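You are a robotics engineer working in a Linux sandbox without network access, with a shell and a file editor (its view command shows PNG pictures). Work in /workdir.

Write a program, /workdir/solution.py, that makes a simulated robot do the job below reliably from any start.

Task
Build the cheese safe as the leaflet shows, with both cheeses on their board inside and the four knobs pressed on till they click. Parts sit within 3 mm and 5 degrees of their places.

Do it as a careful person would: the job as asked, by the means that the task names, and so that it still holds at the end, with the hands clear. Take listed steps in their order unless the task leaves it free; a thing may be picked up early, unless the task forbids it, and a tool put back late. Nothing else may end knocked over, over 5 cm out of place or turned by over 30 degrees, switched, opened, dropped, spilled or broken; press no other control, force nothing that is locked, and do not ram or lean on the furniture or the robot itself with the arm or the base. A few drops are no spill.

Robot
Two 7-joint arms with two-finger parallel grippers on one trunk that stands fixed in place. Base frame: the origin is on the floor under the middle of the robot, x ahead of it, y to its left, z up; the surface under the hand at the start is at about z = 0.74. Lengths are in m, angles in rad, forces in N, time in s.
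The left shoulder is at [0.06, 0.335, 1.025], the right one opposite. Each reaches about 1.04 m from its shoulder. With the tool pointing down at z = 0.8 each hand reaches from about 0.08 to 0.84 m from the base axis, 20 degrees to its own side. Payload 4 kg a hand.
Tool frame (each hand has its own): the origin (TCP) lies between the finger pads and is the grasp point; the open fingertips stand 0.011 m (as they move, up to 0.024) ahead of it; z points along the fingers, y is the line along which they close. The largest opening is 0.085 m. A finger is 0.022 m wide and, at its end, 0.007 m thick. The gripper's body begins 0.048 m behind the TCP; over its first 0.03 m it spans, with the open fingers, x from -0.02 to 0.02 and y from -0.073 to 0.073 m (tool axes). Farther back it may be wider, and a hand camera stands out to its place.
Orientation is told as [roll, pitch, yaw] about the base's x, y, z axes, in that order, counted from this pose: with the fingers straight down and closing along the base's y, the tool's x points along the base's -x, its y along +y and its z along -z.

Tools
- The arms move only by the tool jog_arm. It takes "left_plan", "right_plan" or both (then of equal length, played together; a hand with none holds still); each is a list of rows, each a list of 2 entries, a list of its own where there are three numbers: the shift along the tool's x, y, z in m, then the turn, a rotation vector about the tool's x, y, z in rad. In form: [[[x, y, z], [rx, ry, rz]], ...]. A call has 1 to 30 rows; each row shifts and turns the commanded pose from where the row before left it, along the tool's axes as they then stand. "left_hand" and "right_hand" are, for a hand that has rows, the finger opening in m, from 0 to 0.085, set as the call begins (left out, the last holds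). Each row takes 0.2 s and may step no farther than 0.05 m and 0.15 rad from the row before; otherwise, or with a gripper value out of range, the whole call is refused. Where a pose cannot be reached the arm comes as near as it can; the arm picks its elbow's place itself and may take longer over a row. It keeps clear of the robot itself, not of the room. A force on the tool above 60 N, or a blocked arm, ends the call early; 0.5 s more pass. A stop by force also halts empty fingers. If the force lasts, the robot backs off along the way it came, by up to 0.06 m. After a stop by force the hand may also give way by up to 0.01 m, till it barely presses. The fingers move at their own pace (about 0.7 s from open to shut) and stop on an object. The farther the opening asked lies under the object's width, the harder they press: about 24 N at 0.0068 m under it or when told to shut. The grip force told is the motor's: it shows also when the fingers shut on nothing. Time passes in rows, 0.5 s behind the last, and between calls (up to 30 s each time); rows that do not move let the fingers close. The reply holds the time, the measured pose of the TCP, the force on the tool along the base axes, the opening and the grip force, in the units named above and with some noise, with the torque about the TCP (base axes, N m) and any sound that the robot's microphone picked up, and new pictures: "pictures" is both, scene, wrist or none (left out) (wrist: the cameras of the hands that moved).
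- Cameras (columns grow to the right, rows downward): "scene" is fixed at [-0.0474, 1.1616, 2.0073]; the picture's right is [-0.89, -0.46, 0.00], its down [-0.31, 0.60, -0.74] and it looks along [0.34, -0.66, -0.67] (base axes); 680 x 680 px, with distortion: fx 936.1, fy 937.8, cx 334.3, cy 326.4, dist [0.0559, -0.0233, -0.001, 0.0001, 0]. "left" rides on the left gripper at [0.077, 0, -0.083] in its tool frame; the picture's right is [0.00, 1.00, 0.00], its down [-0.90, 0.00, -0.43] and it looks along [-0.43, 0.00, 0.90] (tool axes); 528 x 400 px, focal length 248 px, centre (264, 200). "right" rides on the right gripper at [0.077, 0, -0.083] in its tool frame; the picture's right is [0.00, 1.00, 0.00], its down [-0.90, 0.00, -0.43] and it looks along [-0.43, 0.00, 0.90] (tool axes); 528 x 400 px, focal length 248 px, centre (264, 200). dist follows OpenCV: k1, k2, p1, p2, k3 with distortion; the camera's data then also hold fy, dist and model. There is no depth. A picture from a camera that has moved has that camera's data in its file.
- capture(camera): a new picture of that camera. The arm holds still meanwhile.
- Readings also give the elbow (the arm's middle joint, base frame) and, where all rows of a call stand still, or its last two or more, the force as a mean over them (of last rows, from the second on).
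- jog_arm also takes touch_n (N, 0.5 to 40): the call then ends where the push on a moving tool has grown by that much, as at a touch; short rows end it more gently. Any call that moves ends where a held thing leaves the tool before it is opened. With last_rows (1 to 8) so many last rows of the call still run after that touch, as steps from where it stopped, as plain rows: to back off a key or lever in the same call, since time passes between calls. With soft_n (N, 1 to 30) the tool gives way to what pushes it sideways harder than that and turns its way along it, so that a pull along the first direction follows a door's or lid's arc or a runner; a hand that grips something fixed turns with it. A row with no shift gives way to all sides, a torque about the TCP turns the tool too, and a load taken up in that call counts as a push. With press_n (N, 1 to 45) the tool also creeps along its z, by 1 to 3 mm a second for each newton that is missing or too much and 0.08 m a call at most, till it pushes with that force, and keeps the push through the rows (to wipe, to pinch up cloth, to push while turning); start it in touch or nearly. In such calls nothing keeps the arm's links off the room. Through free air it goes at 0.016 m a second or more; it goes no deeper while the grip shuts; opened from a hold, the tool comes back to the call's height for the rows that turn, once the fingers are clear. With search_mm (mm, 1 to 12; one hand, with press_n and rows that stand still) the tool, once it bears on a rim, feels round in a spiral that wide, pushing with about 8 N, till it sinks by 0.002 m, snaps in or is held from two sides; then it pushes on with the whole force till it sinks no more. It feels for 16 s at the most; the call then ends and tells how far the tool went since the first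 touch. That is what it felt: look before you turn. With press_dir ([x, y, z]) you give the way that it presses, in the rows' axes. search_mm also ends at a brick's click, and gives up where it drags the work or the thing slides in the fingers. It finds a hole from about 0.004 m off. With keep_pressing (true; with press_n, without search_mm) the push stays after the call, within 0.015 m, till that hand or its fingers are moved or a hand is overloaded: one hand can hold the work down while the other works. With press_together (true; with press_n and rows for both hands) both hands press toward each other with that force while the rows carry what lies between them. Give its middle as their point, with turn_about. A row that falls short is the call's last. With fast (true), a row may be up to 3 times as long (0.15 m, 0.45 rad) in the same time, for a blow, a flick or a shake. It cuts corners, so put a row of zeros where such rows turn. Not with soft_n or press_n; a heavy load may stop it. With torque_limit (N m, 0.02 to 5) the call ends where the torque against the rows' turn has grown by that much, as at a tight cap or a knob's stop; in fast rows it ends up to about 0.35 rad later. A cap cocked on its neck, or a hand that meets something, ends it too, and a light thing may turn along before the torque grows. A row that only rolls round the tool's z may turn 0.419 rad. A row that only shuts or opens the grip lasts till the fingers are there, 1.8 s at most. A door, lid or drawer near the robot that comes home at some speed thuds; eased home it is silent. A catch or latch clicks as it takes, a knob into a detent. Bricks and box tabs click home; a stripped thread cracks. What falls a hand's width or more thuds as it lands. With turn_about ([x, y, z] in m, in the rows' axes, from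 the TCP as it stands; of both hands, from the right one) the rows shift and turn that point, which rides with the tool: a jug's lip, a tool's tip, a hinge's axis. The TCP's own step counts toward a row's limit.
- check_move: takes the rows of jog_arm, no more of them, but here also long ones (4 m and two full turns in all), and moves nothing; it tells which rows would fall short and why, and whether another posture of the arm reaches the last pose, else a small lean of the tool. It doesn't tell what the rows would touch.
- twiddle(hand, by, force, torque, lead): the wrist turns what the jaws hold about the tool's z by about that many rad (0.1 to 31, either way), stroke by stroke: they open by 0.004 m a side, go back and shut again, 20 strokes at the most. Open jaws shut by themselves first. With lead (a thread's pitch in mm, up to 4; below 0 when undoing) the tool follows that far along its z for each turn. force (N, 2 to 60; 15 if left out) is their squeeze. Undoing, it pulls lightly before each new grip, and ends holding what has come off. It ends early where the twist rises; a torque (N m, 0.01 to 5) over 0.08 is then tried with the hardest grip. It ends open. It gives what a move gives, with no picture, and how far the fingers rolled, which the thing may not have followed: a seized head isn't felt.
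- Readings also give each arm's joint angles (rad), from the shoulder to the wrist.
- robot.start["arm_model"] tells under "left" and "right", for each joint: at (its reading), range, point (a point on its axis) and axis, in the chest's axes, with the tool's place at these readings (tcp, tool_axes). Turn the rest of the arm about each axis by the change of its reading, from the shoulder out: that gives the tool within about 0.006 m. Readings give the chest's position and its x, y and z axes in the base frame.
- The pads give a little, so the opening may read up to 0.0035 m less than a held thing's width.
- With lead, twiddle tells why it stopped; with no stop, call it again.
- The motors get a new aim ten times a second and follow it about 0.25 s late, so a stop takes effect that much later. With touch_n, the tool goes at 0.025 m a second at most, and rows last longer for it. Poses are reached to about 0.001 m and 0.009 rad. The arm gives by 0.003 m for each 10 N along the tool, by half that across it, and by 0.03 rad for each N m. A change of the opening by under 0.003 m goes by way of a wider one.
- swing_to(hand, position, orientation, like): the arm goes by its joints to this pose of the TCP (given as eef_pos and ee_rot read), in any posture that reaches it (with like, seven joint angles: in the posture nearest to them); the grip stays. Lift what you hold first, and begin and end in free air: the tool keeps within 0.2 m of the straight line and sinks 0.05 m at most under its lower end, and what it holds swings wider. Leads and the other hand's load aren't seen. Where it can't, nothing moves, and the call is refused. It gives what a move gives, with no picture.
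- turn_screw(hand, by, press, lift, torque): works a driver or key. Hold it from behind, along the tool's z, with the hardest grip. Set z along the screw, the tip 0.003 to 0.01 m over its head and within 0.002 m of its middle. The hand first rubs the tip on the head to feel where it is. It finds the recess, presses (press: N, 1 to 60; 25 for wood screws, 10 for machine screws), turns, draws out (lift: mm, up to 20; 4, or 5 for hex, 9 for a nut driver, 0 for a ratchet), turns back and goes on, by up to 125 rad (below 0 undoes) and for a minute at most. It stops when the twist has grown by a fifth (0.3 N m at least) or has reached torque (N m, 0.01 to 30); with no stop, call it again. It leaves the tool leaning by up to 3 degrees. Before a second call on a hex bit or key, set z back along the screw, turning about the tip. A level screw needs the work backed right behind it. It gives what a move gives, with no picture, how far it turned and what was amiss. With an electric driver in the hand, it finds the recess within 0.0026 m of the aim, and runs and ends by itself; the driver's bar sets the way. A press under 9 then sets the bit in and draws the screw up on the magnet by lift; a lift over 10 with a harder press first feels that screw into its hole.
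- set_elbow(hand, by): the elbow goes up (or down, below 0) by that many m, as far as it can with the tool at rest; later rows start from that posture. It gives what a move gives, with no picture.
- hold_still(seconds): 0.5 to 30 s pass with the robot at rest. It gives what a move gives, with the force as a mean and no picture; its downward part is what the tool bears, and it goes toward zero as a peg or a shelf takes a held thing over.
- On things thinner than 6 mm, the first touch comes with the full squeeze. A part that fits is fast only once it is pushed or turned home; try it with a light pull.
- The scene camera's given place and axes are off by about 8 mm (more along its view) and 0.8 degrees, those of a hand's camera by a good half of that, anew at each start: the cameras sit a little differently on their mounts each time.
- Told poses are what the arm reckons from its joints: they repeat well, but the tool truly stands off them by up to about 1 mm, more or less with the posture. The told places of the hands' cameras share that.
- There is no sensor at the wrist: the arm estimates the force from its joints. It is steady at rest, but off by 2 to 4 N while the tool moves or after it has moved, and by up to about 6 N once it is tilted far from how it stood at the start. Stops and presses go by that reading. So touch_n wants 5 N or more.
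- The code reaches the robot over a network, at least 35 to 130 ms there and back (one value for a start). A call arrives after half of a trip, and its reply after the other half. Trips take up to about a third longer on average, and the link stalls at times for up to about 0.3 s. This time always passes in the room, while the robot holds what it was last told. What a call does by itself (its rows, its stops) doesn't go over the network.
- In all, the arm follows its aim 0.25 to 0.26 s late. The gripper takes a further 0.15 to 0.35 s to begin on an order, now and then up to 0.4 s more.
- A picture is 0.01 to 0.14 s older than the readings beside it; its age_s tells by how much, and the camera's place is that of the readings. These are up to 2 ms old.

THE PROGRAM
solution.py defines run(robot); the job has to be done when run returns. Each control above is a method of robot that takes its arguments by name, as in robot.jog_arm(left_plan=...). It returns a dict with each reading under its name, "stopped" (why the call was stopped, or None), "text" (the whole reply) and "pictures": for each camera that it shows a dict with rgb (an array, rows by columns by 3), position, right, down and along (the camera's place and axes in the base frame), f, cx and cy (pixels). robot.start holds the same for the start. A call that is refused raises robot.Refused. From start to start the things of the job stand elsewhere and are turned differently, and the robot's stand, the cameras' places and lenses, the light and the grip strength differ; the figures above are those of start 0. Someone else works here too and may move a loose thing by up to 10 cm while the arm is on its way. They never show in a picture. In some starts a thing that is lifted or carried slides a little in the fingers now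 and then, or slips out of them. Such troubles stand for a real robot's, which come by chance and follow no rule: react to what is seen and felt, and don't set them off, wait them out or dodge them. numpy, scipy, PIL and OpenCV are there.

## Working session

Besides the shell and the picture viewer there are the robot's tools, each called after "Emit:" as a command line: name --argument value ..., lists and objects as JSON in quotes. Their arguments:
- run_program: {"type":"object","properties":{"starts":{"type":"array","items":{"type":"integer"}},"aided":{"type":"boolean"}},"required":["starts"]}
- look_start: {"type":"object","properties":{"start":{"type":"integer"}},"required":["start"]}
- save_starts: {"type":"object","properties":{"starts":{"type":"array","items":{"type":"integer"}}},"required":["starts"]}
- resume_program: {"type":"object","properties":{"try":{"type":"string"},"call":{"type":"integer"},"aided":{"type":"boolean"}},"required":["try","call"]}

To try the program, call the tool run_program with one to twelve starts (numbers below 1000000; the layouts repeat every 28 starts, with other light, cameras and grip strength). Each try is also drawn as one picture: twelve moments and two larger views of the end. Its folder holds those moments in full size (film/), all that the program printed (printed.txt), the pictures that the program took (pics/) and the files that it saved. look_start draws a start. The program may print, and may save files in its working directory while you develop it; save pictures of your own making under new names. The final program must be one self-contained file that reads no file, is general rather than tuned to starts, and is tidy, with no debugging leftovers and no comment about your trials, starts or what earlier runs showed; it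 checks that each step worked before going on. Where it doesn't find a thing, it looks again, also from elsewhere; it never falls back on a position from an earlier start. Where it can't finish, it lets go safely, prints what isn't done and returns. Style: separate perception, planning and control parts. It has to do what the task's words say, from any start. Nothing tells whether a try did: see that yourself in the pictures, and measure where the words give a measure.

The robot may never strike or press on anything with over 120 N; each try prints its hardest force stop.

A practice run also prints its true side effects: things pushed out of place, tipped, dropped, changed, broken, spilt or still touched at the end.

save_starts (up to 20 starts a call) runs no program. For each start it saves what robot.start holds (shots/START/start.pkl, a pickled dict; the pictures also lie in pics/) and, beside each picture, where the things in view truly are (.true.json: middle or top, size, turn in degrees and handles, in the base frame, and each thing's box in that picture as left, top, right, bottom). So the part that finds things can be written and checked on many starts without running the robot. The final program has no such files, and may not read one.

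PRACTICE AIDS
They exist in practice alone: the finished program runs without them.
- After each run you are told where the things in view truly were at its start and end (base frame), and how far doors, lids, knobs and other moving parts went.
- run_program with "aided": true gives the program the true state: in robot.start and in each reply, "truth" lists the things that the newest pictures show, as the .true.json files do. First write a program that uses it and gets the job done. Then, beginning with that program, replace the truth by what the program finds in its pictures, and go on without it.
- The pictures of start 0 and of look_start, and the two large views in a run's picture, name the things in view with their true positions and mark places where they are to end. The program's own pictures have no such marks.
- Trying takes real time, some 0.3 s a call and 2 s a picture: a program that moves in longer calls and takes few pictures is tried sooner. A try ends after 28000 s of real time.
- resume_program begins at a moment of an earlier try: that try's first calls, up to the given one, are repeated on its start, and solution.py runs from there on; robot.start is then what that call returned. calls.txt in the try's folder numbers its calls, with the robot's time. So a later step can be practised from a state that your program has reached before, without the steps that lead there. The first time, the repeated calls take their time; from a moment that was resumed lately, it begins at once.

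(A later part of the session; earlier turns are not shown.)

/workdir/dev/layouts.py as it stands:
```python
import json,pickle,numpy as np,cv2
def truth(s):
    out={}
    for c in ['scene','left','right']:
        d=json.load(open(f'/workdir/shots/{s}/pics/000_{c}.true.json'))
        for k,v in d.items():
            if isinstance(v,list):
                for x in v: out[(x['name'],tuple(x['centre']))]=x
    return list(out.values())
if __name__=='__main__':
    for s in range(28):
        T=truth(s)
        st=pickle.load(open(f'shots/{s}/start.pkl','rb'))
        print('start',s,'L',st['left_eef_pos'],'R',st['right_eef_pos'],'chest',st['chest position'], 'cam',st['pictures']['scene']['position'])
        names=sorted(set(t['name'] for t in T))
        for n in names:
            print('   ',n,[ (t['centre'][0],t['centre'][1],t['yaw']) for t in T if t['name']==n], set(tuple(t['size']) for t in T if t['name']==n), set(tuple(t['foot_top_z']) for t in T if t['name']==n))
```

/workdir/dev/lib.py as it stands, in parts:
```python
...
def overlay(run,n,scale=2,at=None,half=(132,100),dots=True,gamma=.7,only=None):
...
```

Emit:
run_program --starts '[186,192,193,194,195,196,197,198,199,200,201,202]' --aided true

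```text
start 186: the program ran to its end; ended at 885 s after 292 calls; force stops 0; side effects: none; picture: runs/034_start186/film.png
truly, at the start (base frame, m): cheese safe base middle [0.677, -0.069, 0.757], turned -88.0 degrees; corner post middle [0.52, 0.288, 0.811], turned -79.0 degrees; corner post middle [0.529, 0.239, 0.811], turned -79.0 degrees; corner post middle [0.539, 0.19, 0.811], turned -79.0 degrees; corner post middle [0.548, 0.141, 0.811], turned -79.0 degrees; short gauze panel middle [0.625, -0.283, 0.792], turned -95.0 degrees; short gauze panel middle [0.665, -0.286, 0.792], turned -95.0 degrees; long gauze panel middle [0.705, -0.29, 0.792], turned -95.0 degrees; long gauze panel middle [0.745, -0.293, 0.792], turned -95.0 degrees; cheese board middle [0.498, -0.229, 0.758], turned -33.0 degrees; small goat cheese middle [0.623, -0.456, 0.755], turned 47.0 degrees; small goat cheese middle [0.834, -0.409, 0.755], turned 145.0 degrees; cheese safe roof middle [0.756, 0.147, 0.761], turned 174.0 degrees; wooden knob middle [0.578, 0.463, 0.753], turned 2.0 degrees; wooden knob middle [0.612, 0.324, 0.753], turned 10.0 degrees; wooden knob middle [0.705, 0.266, 0.753], turned 32.0 degrees
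truly, at the end (base frame, m): cheese safe base middle [0.677, -0.069, 0.757], turned -88.0 degrees; corner post middle [0.619, 0.009, 0.817], turned -88.0 degrees; corner post middle [0.625, -0.151, 0.816], turned 2.0 degrees; long gauze panel middle [0.621, -0.071, 0.813], turned -88.0 degrees; cheese safe roof middle [0.678, -0.069, 0.88], turned 92.0 degrees; wooden knob middle [0.737, -0.146, 0.882], turned -56.0 degrees; wooden knob middle [0.625, -0.151, 0.882], turned -18.0 degrees; wooden knob middle [0.731, 0.014, 0.882], turned 49.0 degrees; wooden knob middle [0.619, 0.009, 0.882], turned -138.0 degrees
292 the cheese safe is built
292 calls 292 real 880 cpu 102

start 192: the program ran to its end; ended at 919 s after 313 calls; force stops 0; side effects: none; picture: runs/034_start192/film.png
truly, at the start (base frame, m): cheese safe base middle [0.748, -0.147, 0.757], turned -170.0 degrees; corner post middle [0.558, 0.106, 0.811], turned -108.0 degrees; corner post middle [0.543, 0.058, 0.811], turned -108.0 degrees; corner post middle [0.528, 0.011, 0.811], turned -108.0 degrees; corner post middle [0.513, -0.037, 0.811], turned -108.0 degrees; short gauze panel middle [0.628, -0.361, 0.792], turned -115.0 degrees; short gauze panel middle [0.665, -0.378, 0.792], turned -115.0 degrees; long gauze panel middle [0.701, -0.395, 0.792], turned -115.0 degrees; long gauze panel middle [0.737, -0.413, 0.792], turned -115.0 degrees; cheese board middle [0.551, -0.164, 0.758], turned -70.0 degrees; small goat cheese middle [0.529, -0.424, 0.755], turned -52.0 degrees; small goat cheese middle [0.729, -0.595, 0.755], turned 171.0 degrees; cheese safe roof middle [0.736, 0.121, 0.761], turned 97.0 degrees; wooden knob middle [0.927, 0.076, 0.753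], turned -50.0 degrees; wooden knob middle [0.789, 0.297, 0.753], turned -97.0 degrees; wooden knob middle [0.748, 0.305, 0.753], turned 89.0 degrees
truly, at the end (base frame, m): cheese safe base middle [0.622, -0.179, 0.757], turned -170.0 degrees; corner post middle [0.692, -0.11, 0.816], turned -169.0 degrees; corner post middle [0.534, -0.138, 0.817], turned -80.0 degrees; corner post middle [0.554, -0.248, 0.816], turned 10.0 degrees; short gauze panel middle [0.544, -0.194, 0.813], turned -80.0 degrees; long gauze panel middle [0.633, -0.234, 0.813], turned -170.0 degrees; cheese safe roof middle [0.623, -0.179, 0.88], turned 10.0 degrees; wooden knob middle [0.534, -0.138, 0.882], turned -114.0 degrees; wooden knob middle [0.554, -0.248, 0.882], turned -177.0 degrees; wooden knob middle [0.692, -0.11, 0.882], turned 54.0 degrees; wooden knob middle [0.711, -0.22, 0.882], turned 25.0 degrees
217 the roof isn't where it was; looking again
313 the cheese safe is built
313 calls 313 real 863 cpu 103

start 193: the program ran to its end; ended at 1168 s after 355 calls; force stops 0; side effects: none; picture: runs/034_start193/film.png
truly, at the start (base frame, m): cheese safe base middle [0.554, -0.145, 0.757], turned -14.0 degrees; corner post middle [0.532, 0.191, 0.811], turned -91.0 degrees; corner post middle [0.531, 0.141, 0.811], turned -91.0 degrees; corner post middle [0.531, 0.091, 0.811], turned -91.0 degrees; corner post middle [0.53, 0.041, 0.811], turned -91.0 degrees; short gauze panel middle [0.652, -0.372, 0.792], turned -80.0 degrees; short gauze panel middle [0.691, -0.365, 0.792], turned -80.0 degrees; long gauze panel middle [0.73, -0.357, 0.792], turned -80.0 degrees; long gauze panel middle [0.77, -0.35, 0.792], turned -80.0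 degrees; cheese board middle [0.507, -0.352, 0.758], turned -48.0 degrees; small goat cheese middle [0.554, -0.564, 0.755], turned 5.0 degrees; small goat cheese middle [0.699, -0.538, 0.755], turned 49.0 degrees; cheese safe roof middle [0.722, 0.184, 0.761], turned -80.0 degrees; wooden knob middle [0.683, 0.034, 0.753], turned 21.0 degrees; wooden knob middle [0.454, 0.111, 0.753], turned -125.0 degrees; wooden knob middle [0.65, 0.358, 0.753], turned 50.0 degrees
truly, at the end (base frame, m): cheese safe base middle [0.554, -0.145, 0.757], turned -14.0 degrees; corner post middle [0.463, -0.18, 0.816], turned -14.0 degrees; long gauze panel middle [0.542, -0.199, 0.813], turned -14.0 degrees; cheese board middle [0.555, -0.145, 0.787], turned -14.0 degrees; small goat cheese middle [0.521, -0.136, 0.793], turned 65.0 degrees; cheese safe roof middle [0.555, -0.146, 0.88], turned 166.0 degrees; wooden knob middle [0.619, -0.219, 0.882], turned 7.0 degrees; wooden knob middle [0.645, -0.11, 0.882], turned -94.0 degrees; wooden knob middle [0.49, -0.072, 0.882], turned -69.0 degrees; wooden knob middle [0.463, -0.18, 0.882], turned -135.0 degrees
35 the cheese isn't where it was; looking again
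247 the roof isn't to be made out in the hand; trying again
251 the roof isn't to be made out in the hand; trying again
254 the roof isn't to be made out in the hand; trying again
258 the roof isn't to be made out in the hand; trying again
260 the roof isn't to be made out in the hand; trying again
262 the roof isn't to be made out in the hand; trying again
266 the roof can't be put in; looking again
355 the cheese safe is built
355 calls 355 real 1127 cpu 212

start 194: the program ran to its end; ended at 930 s after 305 calls; force stops 0; side effects: none; picture: runs/034_start194/film.png
truly, at the start (base frame, m): cheese safe base middle [0.629, -0.154, 0.757], turned -178.0 degrees; corner post middle [0.459, 0.173, 0.811], turned -65.0 degrees; corner post middle [0.48, 0.128, 0.811], turned -65.0 degrees; corner post middle [0.502, 0.082, 0.811], turned -65.0 degrees; corner post middle [0.523, 0.037, 0.811], turned -65.0 degrees; short gauze panel middle [0.643, -0.344, 0.792], turned -110.0 degrees; short gauze panel middle [0.68, -0.357, 0.792], turned -110.0 degrees; long gauze panel middle [0.718, -0.371, 0.792], turned -110.0 degrees; long gauze panel middle [0.756, -0.385, 0.792], turned -110.0 degrees; cheese board middle [0.509, -0.411, 0.758], turned -32.0 degrees; small goat cheese middle [0.636, -0.534, 0.755], turned 43.0 degrees; small goat cheese middle [0.919, -0.537, 0.755], turned -139.0 degrees; cheese safe roof middle [0.711, 0.142, 0.761], turned -149.0 degrees; wooden knob middle [0.596, 0.304, 0.753], turned -3.0 degrees; wooden knob middle [0.524, 0.268, 0.753], turned -39.0 degrees; wooden knob middle [0.902, 0.294, 0.753], turned 84.0 degrees
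truly, at the end (base frame, m): cheese safe base middle [0.629, -0.154, 0.757], turned -178.0 degrees; corner post middle [0.708, -0.095, 0.816], turned -178.0 degrees; corner post middle [0.548, -0.101, 0.817], turned -88.0 degrees; corner post middle [0.551, -0.213, 0.816], turned 2.0 degrees; short gauze panel middle [0.549, -0.157, 0.813], turned -88.0 degrees; long gauze panel middle [0.63, -0.21, 0.813], turned -178.0 degrees; cheese safe roof middle [0.629, -0.154, 0.88], turned -178.0 degrees; wooden knob middle [0.551, -0.213, 0.882], turned -92.0 degrees; wooden knob middle [0.711, -0.207, 0.882], turned -82.0 degrees; wooden knob middle [0.708, -0.095, 0.882], turned -18.0 degrees; wooden knob middle [0.548, -0.101, 0.882], turned 13.0 degrees
34 the cheese isn't where it was; looking again
305 the cheese safe is built
305 calls 305 real 810 cpu 87

start 195: the program ran to its end; ended at 874 s after 281 calls; force stops 0; side effects: none; picture: runs/034_start195/film.png
truly, at the start (base frame, m): cheese safe base middle [0.501, -0.159, 0.757], turned 149.0 degrees; corner post middle [0.443, 0.194, 0.811], turned -112.0 degrees; corner post middle [0.424, 0.147, 0.811], turned -112.0 degrees; corner post middle [0.405, 0.101, 0.811], turned -112.0 degrees; corner post middle [0.386, 0.055, 0.811], turned -112.0 degrees; short gauze panel middle [0.567, -0.405, 0.792], turned -92.0 degrees; short gauze panel middle [0.607, -0.406, 0.792], turned -92.0 degrees; long gauze panel middle [0.647, -0.408, 0.792], turned -92.0 degrees; long gauze panel middle [0.687, -0.409, 0.792], turned -92.0 degrees; cheese board middle [0.436, -0.378, 0.758], turned -25.0 degrees; small goat cheese middle [0.391, -0.498, 0.755], turned 128.0 degrees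; small goat cheese middle [0.497, -0.512, 0.755], turned -29.0 degrees; cheese safe roof middle [0.627, 0.117, 0.761], turned -92.0 degrees; wooden knob middle [0.542, 0.268, 0.753], turned 148.0 degrees; wooden knob middle [0.512, 0.377, 0.753], turned -152.0 degrees; wooden knob middle [0.605, 0.356, 0.753], turned -156.0 degrees
truly, at the end (base frame, m): cheese safe base middle [0.501, -0.159, 0.757], turned 149.0 degrees; corner post middle [0.541, -0.248, 0.816], turned 58.0 degrees; corner post middle [0.404, -0.165, 0.816], turned -31.0 degrees; short gauze panel middle [0.433, -0.117, 0.813], turned 58.0 degrees; long gauze panel middle [0.473, -0.207, 0.813], turned -31.0 degrees; cheese board middle [0.503, -0.16, 0.787], turned -31.0 degrees; small goat cheese middle [0.53, -0.176, 0.793], turned 142.0 degrees; small goat cheese middle [0.473, -0.142, 0.793], turned -16.0 degrees; cheese safe roof middle [0.502, -0.16, 0.88], turned -31.0 degrees; wooden knob middle [0.599, -0.153, 0.882], turned 117.0 degrees; wooden knob middle [0.462, -0.07, 0.882], turned -172.0 degrees; wooden knob middle [0.404, -0.165, 0.882], turned -58.0 degrees; panel holder middle [0.627, -0.407, 0.754], turned -92.0 degrees
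281 the cheese safe is built
281 calls 281 real 891 cpu 125

start 196: the program ran to its end; ended at 886 s after 277 calls; force stops 0; side effects: none; picture: runs/034_start196/film.png
truly, at the start (base frame, m): cheese safe base middle [0.496, -0.152, 0.757], turned -88.0 degrees; corner post middle [0.493, 0.169, 0.811], turned -94.0 degrees; corner post middle [0.489, 0.119, 0.811], turned -94.0 degrees; corner post middle [0.486, 0.069, 0.811], turned -94.0 degrees; corner post middle [0.483, 0.02, 0.811], turned -94.0 degrees; short gauze panel middle [0.561, -0.377, 0.792], turned -95.0 degrees; short gauze panel middle [0.601, -0.381, 0.792], turned -95.0 degrees; long gauze panel middle [0.641, -0.384, 0.792], turned -95.0 degrees; long gauze panel middle [0.681, -0.388, 0.792], turned -95.0 degrees; cheese board middle [0.66, -0.07, 0.758], turned 85.0 degrees; small goat cheese middle [0.845, -0.498, 0.755], turned 128.0 degrees; small goat cheese middle [0.7, -0.565, 0.755], turned 81.0 degrees; cheese safe roof middle [0.643, 0.127, 0.761], turned -85.0 degrees; wooden knob middle [0.852, 0.199, 0.753], turned -37.0 degrees; wooden knob middle [0.754, 0.292, 0.753], turned 162.0 degrees; wooden knob middle [0.653, 0.399, 0.753], turned -153.0 degrees
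truly, at the end (base frame, m): cheese safe base middle [0.496, -0.152, 0.757], turned -88.0 degrees; corner post middle [0.555, -0.229, 0.817], turned 92.0 degrees; corner post middle [0.549, -0.07, 0.816], turned -178.0 degrees; corner post middle [0.437, -0.074, 0.817], turned -88.0 degrees; corner post middle [0.443, -0.234, 0.816], turned 2.0 degrees; short gauze panel middle [0.499, -0.232, 0.813], turned -178.0 degrees; long gauze panel middle [0.552, -0.15, 0.813], turned -88.0 degrees; cheese board middle [0.497, -0.152, 0.787], turned 92.0 degrees; small goat cheese middle [0.499, -0.186, 0.793], turned 173.0 degrees; cheese safe roof middle [0.496, -0.152, 0.88], turned -88.0 degrees; wooden knob middle [0.437, -0.074, 0.882], turned -35.0 degrees; wooden knob middle [0.549, -0.07, 0.882], turned 165.0 degrees; wooden knob middle [0.443, -0.234, 0.882], turned 149.0 degrees; wooden knob middle [0.555, -0.229, 0.882], turned 81.0 degrees
277 the cheese safe is built
277 calls 277 real 864 cpu 117

start 197: the program ran to its end; ended at 1067 s after 352 calls; force stops 0; side effects: none; picture: runs/034_start197/film.png
truly, at the start (base frame, m): cheese safe base middle [0.692, -0.174, 0.757], turned 10.0 degrees; corner post middle [0.575, 0.221, 0.811], turned -90.0 degrees; corner post middle [0.575, 0.171, 0.811], turned -90.0 degrees; corner post middle [0.575, 0.121, 0.811], turned -90.0 degrees; corner post middle [0.574, 0.071, 0.811], turned -90.0 degrees; short gauze panel middle [0.694, -0.398, 0.792], turned -98.0 degrees; short gauze panel middle [0.734, -0.404, 0.792], turned -98.0 degrees; long gauze panel middle [0.774, -0.41, 0.792], turned -98.0 degrees; long gauze panel middle [0.813, -0.415, 0.792], turned -98.0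 degrees; cheese board middle [0.509, -0.167, 0.758], turned 95.0 degrees; small goat cheese middle [0.722, -0.646, 0.755], turned 20.0 degrees; small goat cheese middle [0.505, -0.384, 0.755], turned -161.0 degrees; cheese safe roof middle [0.698, 0.089, 0.761], turned -89.0 degrees; wooden knob middle [0.578, -0.049, 0.753], turned 71.0 degrees; wooden knob middle [0.813, 0.046, 0.753], turned -4.0 degrees; wooden knob middle [0.497, 0.102, 0.753], turned 6.0 degrees
truly, at the end (base frame, m): cheese safe base middle [0.625, -0.19, 0.757], turned 10.0 degrees; corner post middle [0.537, -0.15, 0.817], turned -80.0 degrees; corner post middle [0.556, -0.259, 0.816], turned 11.0 degrees; short gauze panel middle [0.546, -0.205, 0.813], turned -80.0 degrees; long gauze panel middle [0.636, -0.245, 0.813], turned -170.0 degrees; cheese safe roof middle [0.625, -0.19, 0.88], turned -170.0 degrees; wooden knob middle [0.556, -0.259, 0.882], turned -23.0 degrees; wooden knob middle [0.537, -0.15, 0.882], turned -54.0 degrees; wooden knob middle [0.714, -0.231, 0.882], turned -29.0 degrees; wooden knob middle [0.695, -0.121, 0.882], turned -129.0 degrees
151 the short panel doesn't go in; trying again
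217 the long panel fell out of the fingers; looking again
352 the cheese safe is built
352 calls 352 real 1019 cpu 140

start 198: the program ran to its end; ended at 993 s after 314 calls; force stops 0; side effects: none; picture: runs/034_start198/film.png
truly, at the start (base frame, m): cheese safe base middle [0.612, -0.201, 0.757], turned -149.0 degrees; corner post middle [0.509, 0.12, 0.811], turned -96.0 degrees; corner post middle [0.503, 0.071, 0.811], turned -96.0 degrees; corner post middle [0.498, 0.021, 0.811], turned -96.0 degrees; corner post middle [0.493, -0.029, 0.811], turned -96.0 degrees; short gauze panel middle [0.595, -0.438, 0.792], turned -89.0 degrees; short gauze panel middle [0.635, -0.437, 0.792], turned -89.0 degrees; long gauze panel middle [0.675, -0.437, 0.792], turned -89.0 degrees; long gauze panel middle [0.715, -0.437, 0.792], turned -89.0 degrees; cheese board middle [0.479, -0.502, 0.758], turned -44.0 degrees; small goat cheese middle [0.648, -0.64, 0.755], turned 114.0 degrees; small goat cheese middle [0.455, -0.37, 0.755], turned 135.0 degrees; cheese safe roof middle [0.719, 0.06, 0.761], turned -81.0 degrees; wooden knob middle [0.409, 0.039, 0.753], turned 75.0 degrees; wooden knob middle [0.673, 0.203, 0.753], turned 47.0 degrees; wooden knob middle [0.867, 0.132, 0.753], turned -115.0 degrees
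truly, at the end (base frame, m): cheese safe base middle [0.612, -0.201, 0.757], turned -149.0 degrees; corner post middle [0.652, -0.112, 0.816], turned -150.0 degrees; corner post middle [0.515, -0.195, 0.817], turned -58.0 degrees; corner post middle [0.573, -0.291, 0.816], turned 31.0 degrees; short gauze panel middle [0.544, -0.243, 0.813], turned -58.0 degrees; long gauze panel middle [0.641, -0.249, 0.813], turned 31.0 degrees; long gauze panel middle [0.583, -0.153, 0.813], turned 31.0 degrees; cheese board middle [0.613, -0.201, 0.787], turned 31.0 degrees; small goat cheese middle [0.583, -0.219, 0.793], turned 167.0 degrees; cheese safe roof middle [0.612, -0.201, 0.88], turned -149.0 degrees; wooden knob middle [0.709, -0.207, 0.882], turned 41.0 degrees; wooden knob middle [0.652, -0.112, 0.882], turned 19.0 degrees; wooden knob middle [0.515, -0.195, 0.882], turned -140.0 degrees; wooden knob middle [0.573, -0.291, 0.882], turned -74.0 degrees
26 the board fell out of the fingers; looking again
229 the knob isn't where it was; looking again
314 the cheese safe is built
314 calls 314 real 960 cpu 136

start 199: the program ran to its end; ended at 1029 s after 330 calls; force stops 0; side effects: none; picture: runs/034_start199/film.png
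truly, at the start (base frame, m): cheese safe base middle [0.617, -0.151, 0.757], turned -87.0 degrees; corner post middle [0.443, 0.149, 0.811], turned -76.0 degrees; corner post middle [0.456, 0.1, 0.811], turned -76.0 degrees; corner post middle [0.468, 0.052, 0.811], turned -76.0 degrees; corner post middle [0.48, 0.003, 0.811], turned -76.0 degrees; short gauze panel middle [0.54, -0.364, 0.792], turned -93.0 degrees; short gauze panel middle [0.58, -0.366, 0.792], turned -93.0 degrees; long gauze panel middle [0.62, -0.368, 0.792], turned -93.0 degrees; long gauze panel middle [0.66, -0.37, 0.792], turned -93.0 degrees; cheese board middle [0.427, -0.319, 0.758], turned 152.0 degrees; small goat cheese middle [0.556, -0.559, 0.755], turned 3.0 degrees; small goat cheese middle [0.771, -0.558, 0.755], turned -121.0 degrees; cheese safe roof middle [0.632, 0.139, 0.761], turned -78.0 degrees; wooden knob middle [0.452, 0.292, 0.753], turned 76.0 degrees; wooden knob middle [0.471, 0.211, 0.753], turned -70.0 degrees; wooden knob middle [0.636, 0.363, 0.753], turned -140.0 degrees
truly, at the end (base frame, m): cheese safe base middle [0.617, -0.151, 0.757], turned -87.0 degrees; corner post middle [0.67, -0.068, 0.816], turned -178.0 degrees; corner post middle [0.558, -0.074, 0.817], turned -88.0 degrees; corner post middle [0.565, -0.234, 0.816], turned 3.0 degrees; short gauze panel middle [0.621, -0.231, 0.813], turned 3.0 degrees; long gauze panel middle [0.562, -0.154, 0.813], turned 93.0 degrees; cheese safe roof middle [0.618, -0.15, 0.88], turned -87.0 degrees; wooden knob middle [0.67, -0.068, 0.882], turned 18.0 degrees; wooden knob middle [0.677, -0.228, 0.882], turned -98.0 degrees; wooden knob middle [0.558, -0.074, 0.882], turned -137.0 degrees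; wooden knob middle [0.565, -0.234, 0.882], turned 158.0 degrees; panel holder middle [0.6, -0.367, 0.754], turned -93.0 degrees
258 the knob fell out of the fingers; looking again
330 the cheese safe is built
330 calls 330 real 987 cpu 149

start 200: the program ran to its end; ended at 1017 s after 314 calls; force stops 0; side effects: none; picture: runs/034_start200/film.png
truly, at the start (base frame, m): cheese safe base middle [0.493, -0.034, 0.757], turned 5.0 degrees; corner post middle [0.494, 0.304, 0.811], turned -115.0 degrees; corner post middle [0.473, 0.259, 0.811], turned -115.0 degrees; corner post middle [0.452, 0.213, 0.811], turned -115.0 degrees; corner post middle [0.431, 0.168, 0.811], turned -115.0 degrees; short gauze panel middle [0.599, -0.247, 0.792], turned -79.0 degrees; short gauze panel middle [0.638, -0.239, 0.792], turned -79.0 degrees; long gauze panel middle [0.678, -0.232, 0.792], turned -79.0 degrees; long gauze panel middle [0.717, -0.224, 0.792], turned -79.0 degrees; cheese board middle [0.478, -0.283, 0.758], turned -138.0 degrees; small goat cheese middle [0.617, -0.501, 0.755], turned -75.0 degrees; small goat cheese middle [0.614, -0.384, 0.755], turned 4.0 degrees; cheese safe roof middle [0.637, 0.251, 0.761], turned -91.0 degrees; wooden knob middle [0.773, 0.468, 0.753], turned -56.0 degrees; wooden knob middle [0.423, 0.392, 0.753], turned 165.0 degrees; wooden knob middle [0.787, 0.37, 0.753], turned 156.0 degrees
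truly, at the end (base frame, m): cheese safe base middle [0.493, -0.034, 0.757], turned 5.0 degrees; corner post middle [0.408, 0.015, 0.817], turned -85.0 degrees; corner post middle [0.418, -0.097, 0.816], turned 5.0 degrees; short gauze panel middle [0.573, -0.028, 0.813], turned 95.0 degrees; short gauze panel middle [0.413, -0.042, 0.813], turned 95.0 degrees; long gauze panel middle [0.498, -0.09, 0.813], turned 5.0 degrees; long gauze panel middle [0.488, 0.021, 0.813], turned 5.0 degrees; cheese board middle [0.494, -0.034, 0.787], turned -175.0 degrees; small goat cheese middle [0.527, -0.031, 0.793], turned -40.0 degrees; small goat cheese middle [0.459, -0.037, 0.793], turned 83.0 degrees; cheese safe roof middle [0.493, -0.035, 0.88], turned -175.0 degrees; wooden knob middle [0.409, 0.015, 0.882], turned -111.0 degrees; wooden knob middle [0.568, 0.028, 0.882], turned 80.0 degrees; wooden knob middle [0.418, -0.097, 0.882], turned 146.0 degrees; wooden knob middle [0.577, -0.084, 0.882], turned 18.0 degrees
224 the roof isn't where it was; looking again
314 the cheese safe is built
314 calls 314 real 1013 cpu 162

start 201: the program ran to its end; ended at 1209 s after 368 calls; force stops 0; side effects: none; picture: runs/034_start201/film.png
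truly, at the start (base frame, m): cheese safe base middle [0.442, -0.137, 0.757], turned -179.0 degrees; corner post middle [0.428, 0.241, 0.811], turned -84.0 degrees; corner post middle [0.434, 0.191, 0.811], turned -84.0 degrees; corner post middle [0.439, 0.141, 0.811], turned -84.0 degrees; corner post middle [0.444, 0.092, 0.811], turned -84.0 degrees; short gauze panel middle [0.519, -0.359, 0.792], turned -77.0 degrees; short gauze panel middle [0.558, -0.35, 0.792], turned -77.0 degrees; long gauze panel middle [0.597, -0.341, 0.792], turned -77.0 degrees; long gauze panel middle [0.636, -0.332, 0.792], turned -77.0 degrees; cheese board middle [0.632, -0.543, 0.758], turned -139.0 degrees; small goat cheese middle [0.386, -0.541, 0.755], turned -28.0 degrees; small goat cheese middle [0.738, -0.42, 0.755], turned -28.0 degrees; cheese safe roof middle [0.586, 0.191, 0.761], turned -84.0 degrees; wooden knob middle [0.507, 0.356, 0.753], turned 40.0 degrees; wooden knob middle [0.613, 0.343, 0.753], turned 143.0 degrees; wooden knob middle [0.528, 0.036, 0.753], turned -59.0 degrees
truly, at the end (base frame, m): cheese safe base middle [0.442, -0.137, 0.757], turned -179.0 degrees; corner post middle [0.523, -0.191, 0.816], turned 91.0 degrees; corner post middle [0.521, -0.08, 0.816], turned -179.0 degrees; corner post middle [0.361, -0.083, 0.816], turned -89.0 degrees; corner post middle [0.363, -0.195, 0.816], turned 1.0 degrees; short gauze panel middle [0.522, -0.136, 0.813], turned 91.0 degrees; short gauze panel middle [0.362, -0.139, 0.813], turned 91.0 degrees; long gauze panel middle [0.443, -0.193, 0.813], turned 1.0 degrees; long gauze panel middle [0.44, -0.081, 0.813], turned 1.0 degrees; cheese board middle [0.443, -0.137, 0.787], turned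 -179.0 degrees; small goat cheese middle [0.408, -0.137, 0.793], turned 18.0 degrees; small goat cheese middle [0.476, -0.136, 0.793], turned -12.0 degrees; cheese safe roof middle [0.442, -0.138, 0.88], turned -179.0 degrees; wooden knob middle [0.361, -0.083, 0.882], turned -75.0 degrees; wooden knob middle [0.521, -0.08, 0.882], turned 99.0 degrees; wooden knob middle [0.363, -0.195, 0.882], turned 43.0 degrees
235 the roof can't be put in; looking again
317 the knob fell out of the fingers; looking again
368 the cheese safe is built
368 calls 368 real 1103 cpu 185

start 202: the program ran to its end; ended at 958 s after 306 calls; force stops 0; side effects: none; picture: runs/034_start202/film.png
truly, at the start (base frame, m): cheese safe base middle [0.582, -0.146, 0.757], turned 83.0 degrees; corner post middle [0.517, 0.218, 0.811], turned -95.0 degrees; corner post middle [0.512, 0.168, 0.811], turned -95.0 degrees; corner post middle [0.508, 0.119, 0.811], turned -95.0 degrees; corner post middle [0.503, 0.069, 0.811], turned -95.0 degrees; short gauze panel middle [0.602, -0.371, 0.792], turned -90.0 degrees; short gauze panel middle [0.642, -0.371, 0.792], turned -90.0 degrees; long gauze panel middle [0.682, -0.371, 0.792], turned -90.0 degrees; long gauze panel middle [0.722, -0.371, 0.792], turned -90.0 degrees; cheese board middle [0.475, -0.372, 0.758], turned -126.0 degrees; small goat cheese middle [0.613, -0.597, 0.755], turned 148.0 degrees; small goat cheese middle [0.828, -0.538, 0.755], turned -100.0 degrees; cheese safe roof middle [0.656, 0.199, 0.761], turned 102.0 degrees; wooden knob middle [0.78, 0.345, 0.753], turned 114.0 degrees; wooden knob middle [0.792, 0.111, 0.753], turned 47.0 degrees; wooden knob middle [0.917, 0.113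, 0.753], turned 70.0 degrees
truly, at the end (base frame, m): cheese safe base middle [0.582, -0.146, 0.757], turned 83.0 degrees; corner post middle [0.536, -0.06, 0.816], turned -96.0 degrees; corner post middle [0.648, -0.074, 0.817], turned 173.0 degrees; corner post middle [0.517, -0.219, 0.817], turned -7.0 degrees; short gauze panel middle [0.592, -0.068, 0.813], turned -7.0 degrees; short gauze panel middle [0.573, -0.225, 0.813], turned -7.0 degrees; long gauze panel middle [0.638, -0.153, 0.813], turned 83.0 degrees; long gauze panel middle [0.526, -0.14, 0.813], turned 83.0 degrees; cheese board middle [0.583, -0.146, 0.787], turned -97.0 degrees; small goat cheese middle [0.587, -0.113, 0.793], turned -115.0 degrees; small goat cheese middle [0.58, -0.18, 0.793], turned 133.0 degrees; cheese safe roof middle [0.582, -0.147, 0.88], turned 83.0 degrees; wooden knob middle [0.648, -0.074, 0.882], turned 108.0 degrees; wooden knob middle [0.628, -0.232, 0.882], turned 10.0 degrees; wooden knob middle [0.517, -0.219, 0.882], turned -13.0 degrees; wooden knob middle [0.536, -0.06, 0.882], turned -8.0 degrees
20 the board isn't where it was; looking again
306 the cheese safe is built
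306 calls 306 real 913 cpu 116
```

```bash
cd /workdir; awk '/^PLAN roof/{c++} c==1' runs/034_start193/notes.txt | grep -v "^ *fit" | cut -c1-170 | head -70
```

```text
PLAN roof left pitch 5 cost 0.03h25
239 jog l t742 r4 p[0.5545, -0.145, 0.9902] F[-2.0, -0.4, -0.7] w0.056 g0.1 q3 -0.58   
240 swi l t747 r0 p[0.7221, 0.1827, 0.9898] F[-2.3, -1.7, -0.4] w0.056 g0.0 q3 -0.04   
241 jog l t749 r6 p[0.722, 0.1823, 0.9903] F[-2.1, -1.5, -0.5] w0.056 g0.0 q3 -0.04 _hand=0.056  
242 jog l t756 r5 p[0.7221, 0.1823, 0.8307] F[-2.4, -0.3, 0.5] w0.056 g0.0 q3 0.01 uch_n=12 wrist  
243 jog l t757 r1 p[0.7216, 0.1824, 0.8118] F[-1.9, -2.0, -1.3] w0.0564 g0.1 q3 0.02   
244 jog l t759 r2 p[0.7217, 0.1826, 0.7793] F[-2.9, 0.1, -1.2] w0.056 g0.0 q3 0.02 uch_n=10 wrist  
245 jog l t761 r6 p[0.7216, 0.1823, 0.78] F[-4.0, -0.5, 2.1] w0.0316 g24.8 q3 0.02 _hand=0  
246 jog l t763 r6 p[0.7217, 0.1825, 0.8047] F[-3.2, -1.3, -3.2] w0.0316 g24.4 q3 0.02   
247 jog l t769 r28 p[0.5555, -0.1446, 0.9589] F[-3.3, -0.2, -2.7] w0.0316 g25.0 q3 -0.38 wrist  
     TRUE [-1. -0.  6.] tilt 3
MISHAP the roof isn't to be made out in the hand; trying again
248 jog l t773 r2 p[0.5553, -0.1445, 0.9637] F[-2.9, 0.7, -1.3] w0.0316 g24.3 q3 -0.38   
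249 jog l t774 r4 p[0.5554, -0.1448, 0.9592] F[-2.6, 1.2, -1.0] w0.0316 g24.8 q3 -0.38 wrist  
     TRUE [-1. -1.  6.] tilt 3
250 swi r t782 r0 p[0.3754, -0.1465, 1.0337] F[-2.0, -0.5, -0.9] w0.022 g0.0 q3 -0.05   
251 jog r t782 r1 p[0.3754, -0.1466, 1.0337] F[-1.5, -0.6, -0.4] w0.022 g0.0 q3 -0.05 wrist  
MISHAP the roof isn't to be made out in the hand; trying again
252 jog l t788 r2 p[0.5548, -0.1438, 0.9638] F[-2.2, -0.1, -1.4] w0.0316 g25.1 q3 -0.38   
253 jog l t789 r4 p[0.556, -0.1444, 0.9598] F[-2.7, -0.5, -1.1] w0.0316 g24.6 q3 -0.38 wrist  
     TRUE [-1.  0.  6.] tilt 3
254 jog r t790 r1 p[0.3754, -0.1466, 1.0337] F[-1.0, 1.0, -0.6] w0.022 g0.0 q3 -0.05 wrist  
MISHAP the roof isn't to be made out in the hand; trying again
255 jog l t796 r2 p[0.5558, -0.1447, 0.9639] F[-2.7, -2.0, -3.6] w0.0316 g25.1 q3 -0.38   
256 swi r t803 r0 p[0.3602, -0.5602, 1.0796] F[-0.7, -0.1, -0.7] w0.022 g0.2 q3 0.05   
257 jog l t810 r30 p[0.7686, 0.2006, 0.8188] F[-3.3, -0.6, -2.7] w0.0312 g25.0 q3 -0.16   
258 jog l t810 r1 p[0.7683, 0.2009, 0.8187] F[-3.3, -0.6, -3.8] w0.0312 g24.7 q3 -0.15 wrist  
     TRUE [-1. -1.  7.] tilt 7
MISHAP the roof isn't to be made out in the hand; trying again
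259 jog l t814 r2 p[0.7683, 0.2011, 0.8238] F[-3.1, -0.9, -3.8] w0.0312 g24.7 q3 -0.15   
260 jog l t815 r4 p[0.7685, 0.2001, 0.8186] F[-2.1, 0.9, -1.7] w0.0312 g24.9 q3 -0.15 wrist  
     TRUE [-1. -1.  6.] tilt 7
MISHAP the roof isn't to be made out in the hand; trying again
261 jog l t819 r2 p[0.7682, 0.2001, 0.824] F[-1.6, -0.7, -3.6] w0.0312 g24.7 q3 -0.15   
262 jog l t820 r4 p[0.7682, 0.2011, 0.8188] F[-2.3, -0.9, -2.6] w0.0312 g25.1 q3 -0.15 wrist  
     TRUE [-1. -1.  7.] tilt 7
MISHAP the roof isn't to be made out in the hand; trying again
263 jog l t824 r2 p[0.7686, 0.2011, 0.8239] F[-1.9, -2.5, -5.3] w0.0312 g25.0 q3 -0.15   
264 jog l t826 r4 p[0.7681, 0.2008, 0.7943] F[-2.6, -0.7, -3.8] w0.0316 g24.4 q3 -0.15 uch_n=6 stopped in row 3 (left hand): TOUCH 
265 jog l t828 r5 p[0.7681, 0.2011, 0.7953] F[-1.8, -1.3, -1.0] w0.0564 g0.0 q3 -0.15 _hand=0.056  
266 jog l t829 r5 p[0.7683, 0.2007, 0.8569] F[-3.0, -0.2, -2.2] w0.0564 g0.0 q3 -0.15 wrist  
MISHAP the roof can't be put in; looking again
267 jog l t833 r15 p[0.8074, 0.2316, 0.9921] F[-4.9, -0.1, -1.6] w0.0852 g0.1 q3 -0.03 _hand=0.085  
268 jog l t834 r2 p[0.8074, 0.2317, 0.992] F[-4.6, 0.5, -1.3] w0.0852 g0.1 q3 -0.03 uch_n=12 wrist  
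269 jog l t838 r16 p[0.8073, 0.1673, 0.9906] F[-1.2, -0.8, -2.3] w0.0852 g0.0 q3 -0.17 _hand=0.085  
270 jog l t838 r2 p[0.8073, 0.1673, 0.9915] F[-1.9, -0.3, -1.8] w0.0852 g0.0 q3 -0.17 uch_n=12 wrist  
271 jog l t845 r28 p[0.7374, 0.238, 0.9918] F[-1.7, -2.2, -1.6] w0.0852 g0.0 q3 0.18 _hand=0.085  
272 jog l t846 r2 p[0.7374, 0.2379, 0.9916] F[-1.9, -2.1, -1.6] w0.0852 g0.0 q3 0.18 uch_n=12 wrist  
273 jog l t852 r30 p[0.7364, 0.1762, 0.9916] F[-1.6, -0.5, -1.3] w0.0852 g0.0 q3 -0.18 _hand=0.085  
274 jog l t854 r8 p[0.7367, 0.1608, 0.9916] F[-2.0, -0.3, -1.3] w0.0852 g0.0 q3 -0.35 _hand=0.085  
275 jog l t855 r2 p[0.7368, 0.1609, 0.9911] F[-1.9, -0.2, -1.2] w0.0852 g0.1 q3 -0.35 uch_n=12 wrist  
FOUND roof True [0.77  0.201 0.762] tilt 0 fallen False holder None
276 swi l t871 r0 p[0.5532, -0.145, 0.9911] F[-3.0, -1.0, -1.0] w0.0852 g0.0 q3 -0.02   
277 jog l t874 r4 p[0.5534, -0.1448, 0.9911] F[-3.5, -0.6, -2.2] w0.0564 g0.0 q3 -0.02 _hand=0.056  
278 jog l t877 r3 p[0.5529, -0.1446, 0.9216] F[-1.7, -1.4, -0.6] w0.0564 g0.1 q3 -0.03 uch_n=12 wrist  
```

```bash
cd /workdir; awk '/^PLAN roof/{c++} c==1' runs/034_start201/notes.txt | cut -c1-170 | head -50; echo; grep -n "" runs/034_start197/notes.txt | awk -F: '/^[0-9]+:14[0-9] |^[0-9]+:15[0-9] /{if(!a)a=$1; b=$1} END{print a,b}' | while read a b; do sed -n "${a},${b}p" runs/034_start197/notes.txt | grep -v "fit base\|fit post"| cut -c1-150; done
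```

```text
PLAN roof left pitch 0 cost 0.01h25
218 jog l t667 r4 p[0.442, -0.1376, 0.9906] F[0.7, 1.4, -1.8] w0.0564 g0.1 q3 -0.63   
219 swi l t670 r0 p[0.584, 0.1909, 0.9909] F[2.5, 0.2, 1.4] w0.0564 g0.0 q3 -0.01   
220 jog l t671 r6 p[0.5841, 0.1912, 0.9909] F[2.3, 1.0, 1.3] w0.0564 g0.0 q3 -0.01 _hand=0.056  
221 jog l t679 r5 p[0.5841, 0.1907, 0.8314] F[-0.1, 1.5, 3.6] w0.0564 g0.1 q3 -0.00 uch_n=12 wrist  
     fit roof+0 v1 0.82/181 d[-0.2 -0.4  0.9] r[-2. -0. -2.]
     fit roof+0 v1 0.82/181 d[-0.2 -0.4  0.9] r[-2. -0. -2.]
222 jog l t680 r1 p[0.5847, 0.1901, 0.8118] F[0.6, 1.6, 1.3] w0.0564 g0.0 q3 0.00   
223 jog l t682 r2 p[0.5852, 0.1904, 0.7796] F[0.4, 1.7, 2.3] w0.0564 g0.0 q3 0.00 uch_n=10 wrist  
     fit roof+0 v1 0.67/177 d[-0.2 -0.3  1.2] r[-1. -0.  1.]
     fit roof+0 v1 0.68/178 d[-0.  -0.4  1. ] r[-0.  2.  1.]
224 jog l t684 r6 p[0.5852, 0.1905, 0.7801] F[0.7, 1.8, 1.2] w0.0317 g24.7 q3 0.00 _hand=0  
225 jog l t686 r6 p[0.5844, 0.191, 0.8048] F[0.5, 1.9, -3.9] w0.0317 g24.7 q3 0.00   
226 jog l t692 r28 p[0.4401, -0.138, 0.9589] F[-0.7, 0.3, 0.1] w0.0317 g25.1 q3 -0.39 wrist  
     TRUE [ 1. -1.  6.] tilt 1
     fit roof+0 v1 0.18/170 d[-1.  -1.5  0.9] r[-6. -2.  2.]
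     HOLD d[-0.2  0.6  4.7] r[-1.000e+00  1.088e+03  0.000e+00]
227 jog l t700 r26 p[0.6072, 0.1818, 0.8969] F[-1.5, -0.9, 0.9] w0.0317 g25.0 q3 -0.13 wrist  
     TRUE [ 1. -0.  6.] tilt 1
     fit roof+0 v1 0.42/45 d[-0.8 -0.1 -0.3] r[ 0.  3. -0.]
     HOLD d[-1.   0.6  4.4] r[  -0. 1091.    0.]
228 jog l t705 r3 p[0.6083, 0.1813, 0.8712] F[-0.3, 2.5, 2.2] w0.0317 g24.8 q3 -0.13 uch_n=8 wrist  
     TRUE [1. 0. 6.] tilt 1
     fit roof+0 v1 0.41/46 d[0.1 0.  0.1] r[ 0.  1. -1.]
     HOLD d[-0.9  0.6  4.5] r[   0. 1091.   -0.]
229 jog l t709 r3 p[0.6079, 0.1811, 0.86] F[0.9, 1.9, 2.3] w0.0317 g24.8 q3 -0.14 uch_n=8 wrist  
     TRUE [ 1. -0.  6.] tilt 1
     fit roof+0 v1 0.43/45 d[-0.1 -0.  -0. ] r[-1.  2.  1.]
     HOLD d[-0.9  0.6  4.5] r[-1.000e+00  1.093e+03  1.000e+00]
230 jog l t712 r2 p[0.6081, 0.1807, 0.8595] F[1.7, 1.7, 2.0] w0.0317 g24.6 q3 -0.14   
231 jog l t713 r2 p[0.6079, 0.1818, 0.8599] F[1.1, 1.1, 1.8] w0.0317 g24.2 q3 -0.13   
232 jog l t714 r2 p[0.6078, 0.181, 0.8592] F[0.4, 1.2, 1.3] w0.0317 g25.2 q3 -0.13   
233 jog l t715 r2 p[0.6077, 0.1809, 0.8569] F[1.2, 0.7, 1.6] w0.0317 g24.6 q3 -0.13 uch_n=6  
INSERT roof off [-0.  -0.3  0.1]
234 jog l t717 r5 p[0.6076, 0.1809, 0.8568] F[1.2, 0.9, 3.9] w0.0564 g0.0 q3 -0.13 _hand=0.056  
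235 jog l t719 r7 p[0.6079, 0.181, 0.9768] F[0.2, 1.9, 0.5] w0.0564 g0.1 q3 -0.14 wrist  
MISHAP the roof can't be put in; looking again
236 jog l t722 r10 p[0.648, 0.212, 0.9902] F[-0.8, -0.4, 0.3] w0.0851 g0.0 q3 0.08 _hand=0.085  
237 jog l t723 r2 p[0.6483, 0.2118, 0.9904] F[-0.5, -0.1, 0.1] w0.0851 g0.1 q3 0.08 uch_n=12 wrist  
238 jog l t726 r13 p[0.6488, 0.1466, 0.9906] F[0.7, 0.1, 2.4] w0.0851 g0.1 q3 -0.21 _hand=0.085  
239 jog l t727 r2 p[0.6488, 0.1468, 0.9908] F[-0.1, -0.2, 2.1] w0.0851 g0.1 q3 -0.21 uch_n=12 wrist  
240 jog l t733 r25 p[0.5783, 0.2181, 0.9907] F[0.6, 2.5, 0.2] w0.0851 g0.1 q3 0.43 _hand=0.085  
241 jog l t734 r2 p[0.5782, 0.2181, 0.9905] F[0.5, 2.0, 0.7] w0.0851 g0.1 q3 0.43 uch_n=12 wrist  
242 swi l t747 r0 p[0.578, 0.142, 0.9908] F[-0.1, 0.3, 0.3] w0.0851 g0.0 q3 -0.03   
243 jog l t748 r3 p[0.578, 0.1419, 0.991] F[-0.3, 0.5, 0.3] w0.0851 g0.0 q3 -0.03 _hand=0.085  
244 jog l t749 r2 p[0.578, 0.1419, 0.991] F[-0.4, 0.5, 0.5] w0.0851 g0.2 q3 -0.03 uch_n=12 wrist  
FOUND roof True [0.607 0.181 0.762] tilt 0 fallen False holder None
245 jog l t764 r12 p[0.439, -0.1381, 0.9914] F[1.8, 1.7, -0.2] w0.0564 g0.1 q3 0.21 _hand=0.056  
246 jog l t767 r3 p[0.4394, -0.138, 0.9219] F[0.1, 0.2, 1.3] w0.0564 g0.0 q3 0.23 uch_n=12 wrist  
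     fit base+11 v1 0.69/1170 d[1.  0.2 0.1] r[-0.  0. -0.]

140 jog l t435 r1 p[0.5289, -0.1305, 1.0286] F[0.0, 0.3, -0.9] w0.0359 g0.0 q3 -0.02 wrist  
     fit short panel+0 v2 0.53/247 d[ 0.5 -0.4 -0.6] r[3. 6. 2.]
     HOLD d[ 0.7 -0.4  0.3] r[ 3. 10.  2.]
141 jog r t438 r3 p[0.7025, -0.1755, 0.9714] F[-3.9, -1.9, 0.9] w0.0057 g37.6 q3 -0.34 uch_n=8 wrist  
     TRUE [-0.  0.  6.] tilt 1
142 jog l t439 r1 p[0.529, -0.1302, 1.0282] F[0.5, 1.1, -1.8] w0.0359 g0.1 q3 -0.02 wrist  
     fit short panel+0 v2 0.49/247 d[-0.2  0.2  0.1] r[ 1.  2. -1.]
     HOLD d[ 0.5 -0.3  0.4] r[ 4. 12.  1.]
143 jog r t441 r3 p[0.7027, -0.1759, 0.946] F[0.0, -1.1, 0.5] w0.0057 g37.7 q3 -0.34 uch_n=8 wrist  
     TRUE [ 0. -0.  5.] tilt 1
144 jog l t442 r1 p[0.529, -0.1301, 1.0282] F[-1.3, 1.0, -1.2] w0.0359 g0.0 q3 -0.02 wrist  
     fit short panel+0 v2 0.49/232 d[-0.1  0.   0.7] r[-4.  2.  3.]
     HOLD d[ 0.4 -0.2  1.1] r[ 0. 14.  4.]
145 jog r t444 r2 p[0.7036, -0.1759, 0.9449] F[-0.1, -0.7, 1.2] w0.0057 g37.5 q3 -0.33   
146 jog r t445 r2 p[0.7036, -0.1758, 0.9333] F[-1.0, -0.6, 1.7] w0.0057 g37.8 q3 -0.33 uch_n=7 wrist  
     TRUE [0. 0. 5.] tilt 0
147 jog l t446 r1 p[0.529, -0.1302, 1.0282] F[-0.2, 1.2, -2.3] w0.0359 g0.0 q3 -0.02 wrist  
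     fit short panel+0 v2 0.51/220 d[0.1 0.2 0.2] r[-0. -3.  1.]
     HOLD d[ 0.5 -0.   1.3] r[ 0. 11.  5.]
148 jog r t450 r4 p[0.7035, -0.1758, 0.8561] F[-1.2, -1.2, 3.8] w0.0057 g37.6 q3 -0.36 uch_n=7 stopped in row 2 (right hand): TOUCH 
149 jog r t452 r3 p[0.7045, -0.1759, 0.8561] F[-2.2, -1.1, 4.1] w0.0057 g38.0 q3 -0.36 uch_n=10 stopped in row 2 (right hand): TOUCH 
150 jog r t452 r1 p[0.7044, -0.1759, 0.8561] F[-2.3, -1.5, 3.9] w0.0057 g36.7 q3 -0.36 wrist  
     TRUE [ 1. -1.  5.] tilt 0
151 jog l t453 r1 p[0.529, -0.1301, 1.0282] F[0.4, 0.7, -2.5] w0.0359 g0.0 q3 -0.02 wrist  
     fit short panel+0 v2 0.42/124 d[-0.2 -0.  -0. ] r[-5. -1. -5.]
     fit short panel+0 v2 0.44/163 d[-0.5  1.  -0.3] r[ 9. -1. 55.]
MISHAP the short panel doesn't go in; trying again
152 jog r t457 r13 p[0.7029, -0.1755, 0.9715] F[-0.9, -1.3, -2.3] w0.0057 g38.0 q3 -0.36   
153 jog r t458 r4 p[0.7035, -0.1763, 1.003] F[-2.9, -0.6, 0.4] w0.0057 g37.9 q3 -0.36 wrist  
     TRUE [ 1. -0.  5.] tilt 1
154 jog l t459 r1 p[0.529, -0.1301, 1.0282] F[-0.9, -0.1, -1.7] w0.0359 g0.1 q3 -0.02 wrist  
     fit short panel+0 v2 0.54/247 d[ 0.1 -0.7 -0.1] r[5. 5. 3.]
     HOLD d[ 0.6 -0.7  1.2] r[ 6. 16.  8.]
155 jog r t462 r3 p[0.7037, -0.1759, 0.9708] F[-0.5, -1.8, 0.9] w0.0057 g38.0 q3 -0.36 uch_n=8 wrist  
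     TRUE [ 1. -0.  5.] tilt 0
156 jog l t463 r1 p[0.529, -0.1301, 1.0282] F[-0.6, -0.4, -2.0] w0.0359 g0.0 q3 -0.02 wrist  
     fit short panel+0 v2 0.52/250 d[-0.1 -0.2  0.1] r[-2.  1.  0.]
     HOLD d[ 0.6 -1.   1.2] r[ 4. 17.  8.]
157 jog r t466 r3 p[0.7039, -0.1759, 0.9448] F[0.1, -1.2, 1.4] w0.0057 g37.9 q3 -0.36 uch_n=8 wrist  
     TRUE [ 1. -0.  5.] tilt 0
158 jog l t467 r1 p[0.529, -0.1301, 1.0282] F[-0.5, -0.8, -1.8] w0.0359 g0.0 q3 -0.02 wrist  
     fit short panel+0 v2 0.49/238 d[-0.   0.7  0.2] r[-2. -1. -1.]
     HOLD d[ 0.5 -0.3  1.5] r[ 1. 16.  7.]
159 jog r t469 r2 p[0.704, -0.1755, 0.933] F[-0.7, -1.6, 0.9] w0.0057 g38.0 q3 -0.36 uch_n=7 wrist  
```

```bash
cd /workdir/dev; export OMP_NUM_THREADS=1; cat > t_o.py <<'E'
# overlays of the logged fits:  t_o.py RUN:n ...
import sys
from lib import *
ims=[overlay(a.split(':')[0],int(a.split(':')[1]),scale=1.5 and 2)[...,::-1] for a in sys.argv[1:]]
ims=[cv2.resize(im,None,fx=.75,fy=.75,interpolation=cv2.INTER_AREA) for im in ims]
while len(ims)%2: ims.append(np.zeros_like(ims[0]))
cv2.imwrite('a.png',np.vstack([np.hstack(ims[i:i+2]) for i in range(0,len(ims),2)]))
E
python t_o.py 034_start201:223 034_start201:226 034_start193:244 034_start193:247; grep -h -A3 "^24[4-7] " ../runs/034_start193/notes.txt | grep "fit"; awk '/^PLAN short/{c++} c==1' ../runs/034_start197/notes.txt | grep -v "fit \|TRUE" | tail -12 | cut -c1-150
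```

```text
     fit roof+0 v1 0.73/184 d[ 0.1 -0.   1.1] r[-1.  0.  0.]
     fit roof+0 v1 0.73/185 d[ 0.1 -0.1  1. ] r[-1.  0.  0.]
     fit roof+0 v1 0.28/172 d[ 1.3 -1.2  1.3] r[ 2.  6. -4.]
157 jog r t466 r3 p[0.7039, -0.1759, 0.9448] F[0.1, -1.2, 1.4] w0.0057 g37.9 q3 -0.36 uch_n=8 wrist  
158 jog l t467 r1 p[0.529, -0.1301, 1.0282] F[-0.5, -0.8, -1.8] w0.0359 g0.0 q3 -0.02 wrist  
     HOLD d[ 0.5 -0.3  1.5] r[ 1. 16.  7.]
159 jog r t469 r2 p[0.704, -0.1755, 0.933] F[-0.7, -1.6, 0.9] w0.0057 g38.0 q3 -0.36 uch_n=7 wrist  
160 jog l t469 r1 p[0.529, -0.1302, 1.0282] F[-0.5, -0.6, -1.7] w0.0359 g0.1 q3 -0.02 wrist  
     HOLD d[ 0.4 -0.6  1.6] r[ 1. 17.  6.]
161 jog r t474 r4 p[0.7045, -0.1767, 0.8561] F[-1.7, 2.0, 1.9] w0.0057 g38.1 q3 -0.35 uch_n=7 stopped in row 3 (right hand): TOUCH 
162 jog r t475 r3 p[0.7047, -0.1767, 0.8561] F[-2.2, 1.3, 1.8] w0.0057 g38.1 q3 -0.35 uch_n=10 stopped in row 2 (right hand): TOUCH 
INSERT short panel off [ 0.6 -0.7  3.2]
163 jog r t477 r5 p[0.7048, -0.1767, 0.8562] F[-2.1, 1.0, 1.0] w0.0219 g0.2 q3 -0.35 _hand=0.022  
164 jog r t479 r4 p[0.7043, -0.1771, 0.9147] F[-3.4, -0.7, 2.3] w0.0219 g0.0 q3 -0.35 wrist  
165 jog l t480 r1 p[0.529, -0.1302, 1.0282] F[0.1, 0.3, -1.2] w0.0359 g0.1 q3 -0.02 wrist  
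```

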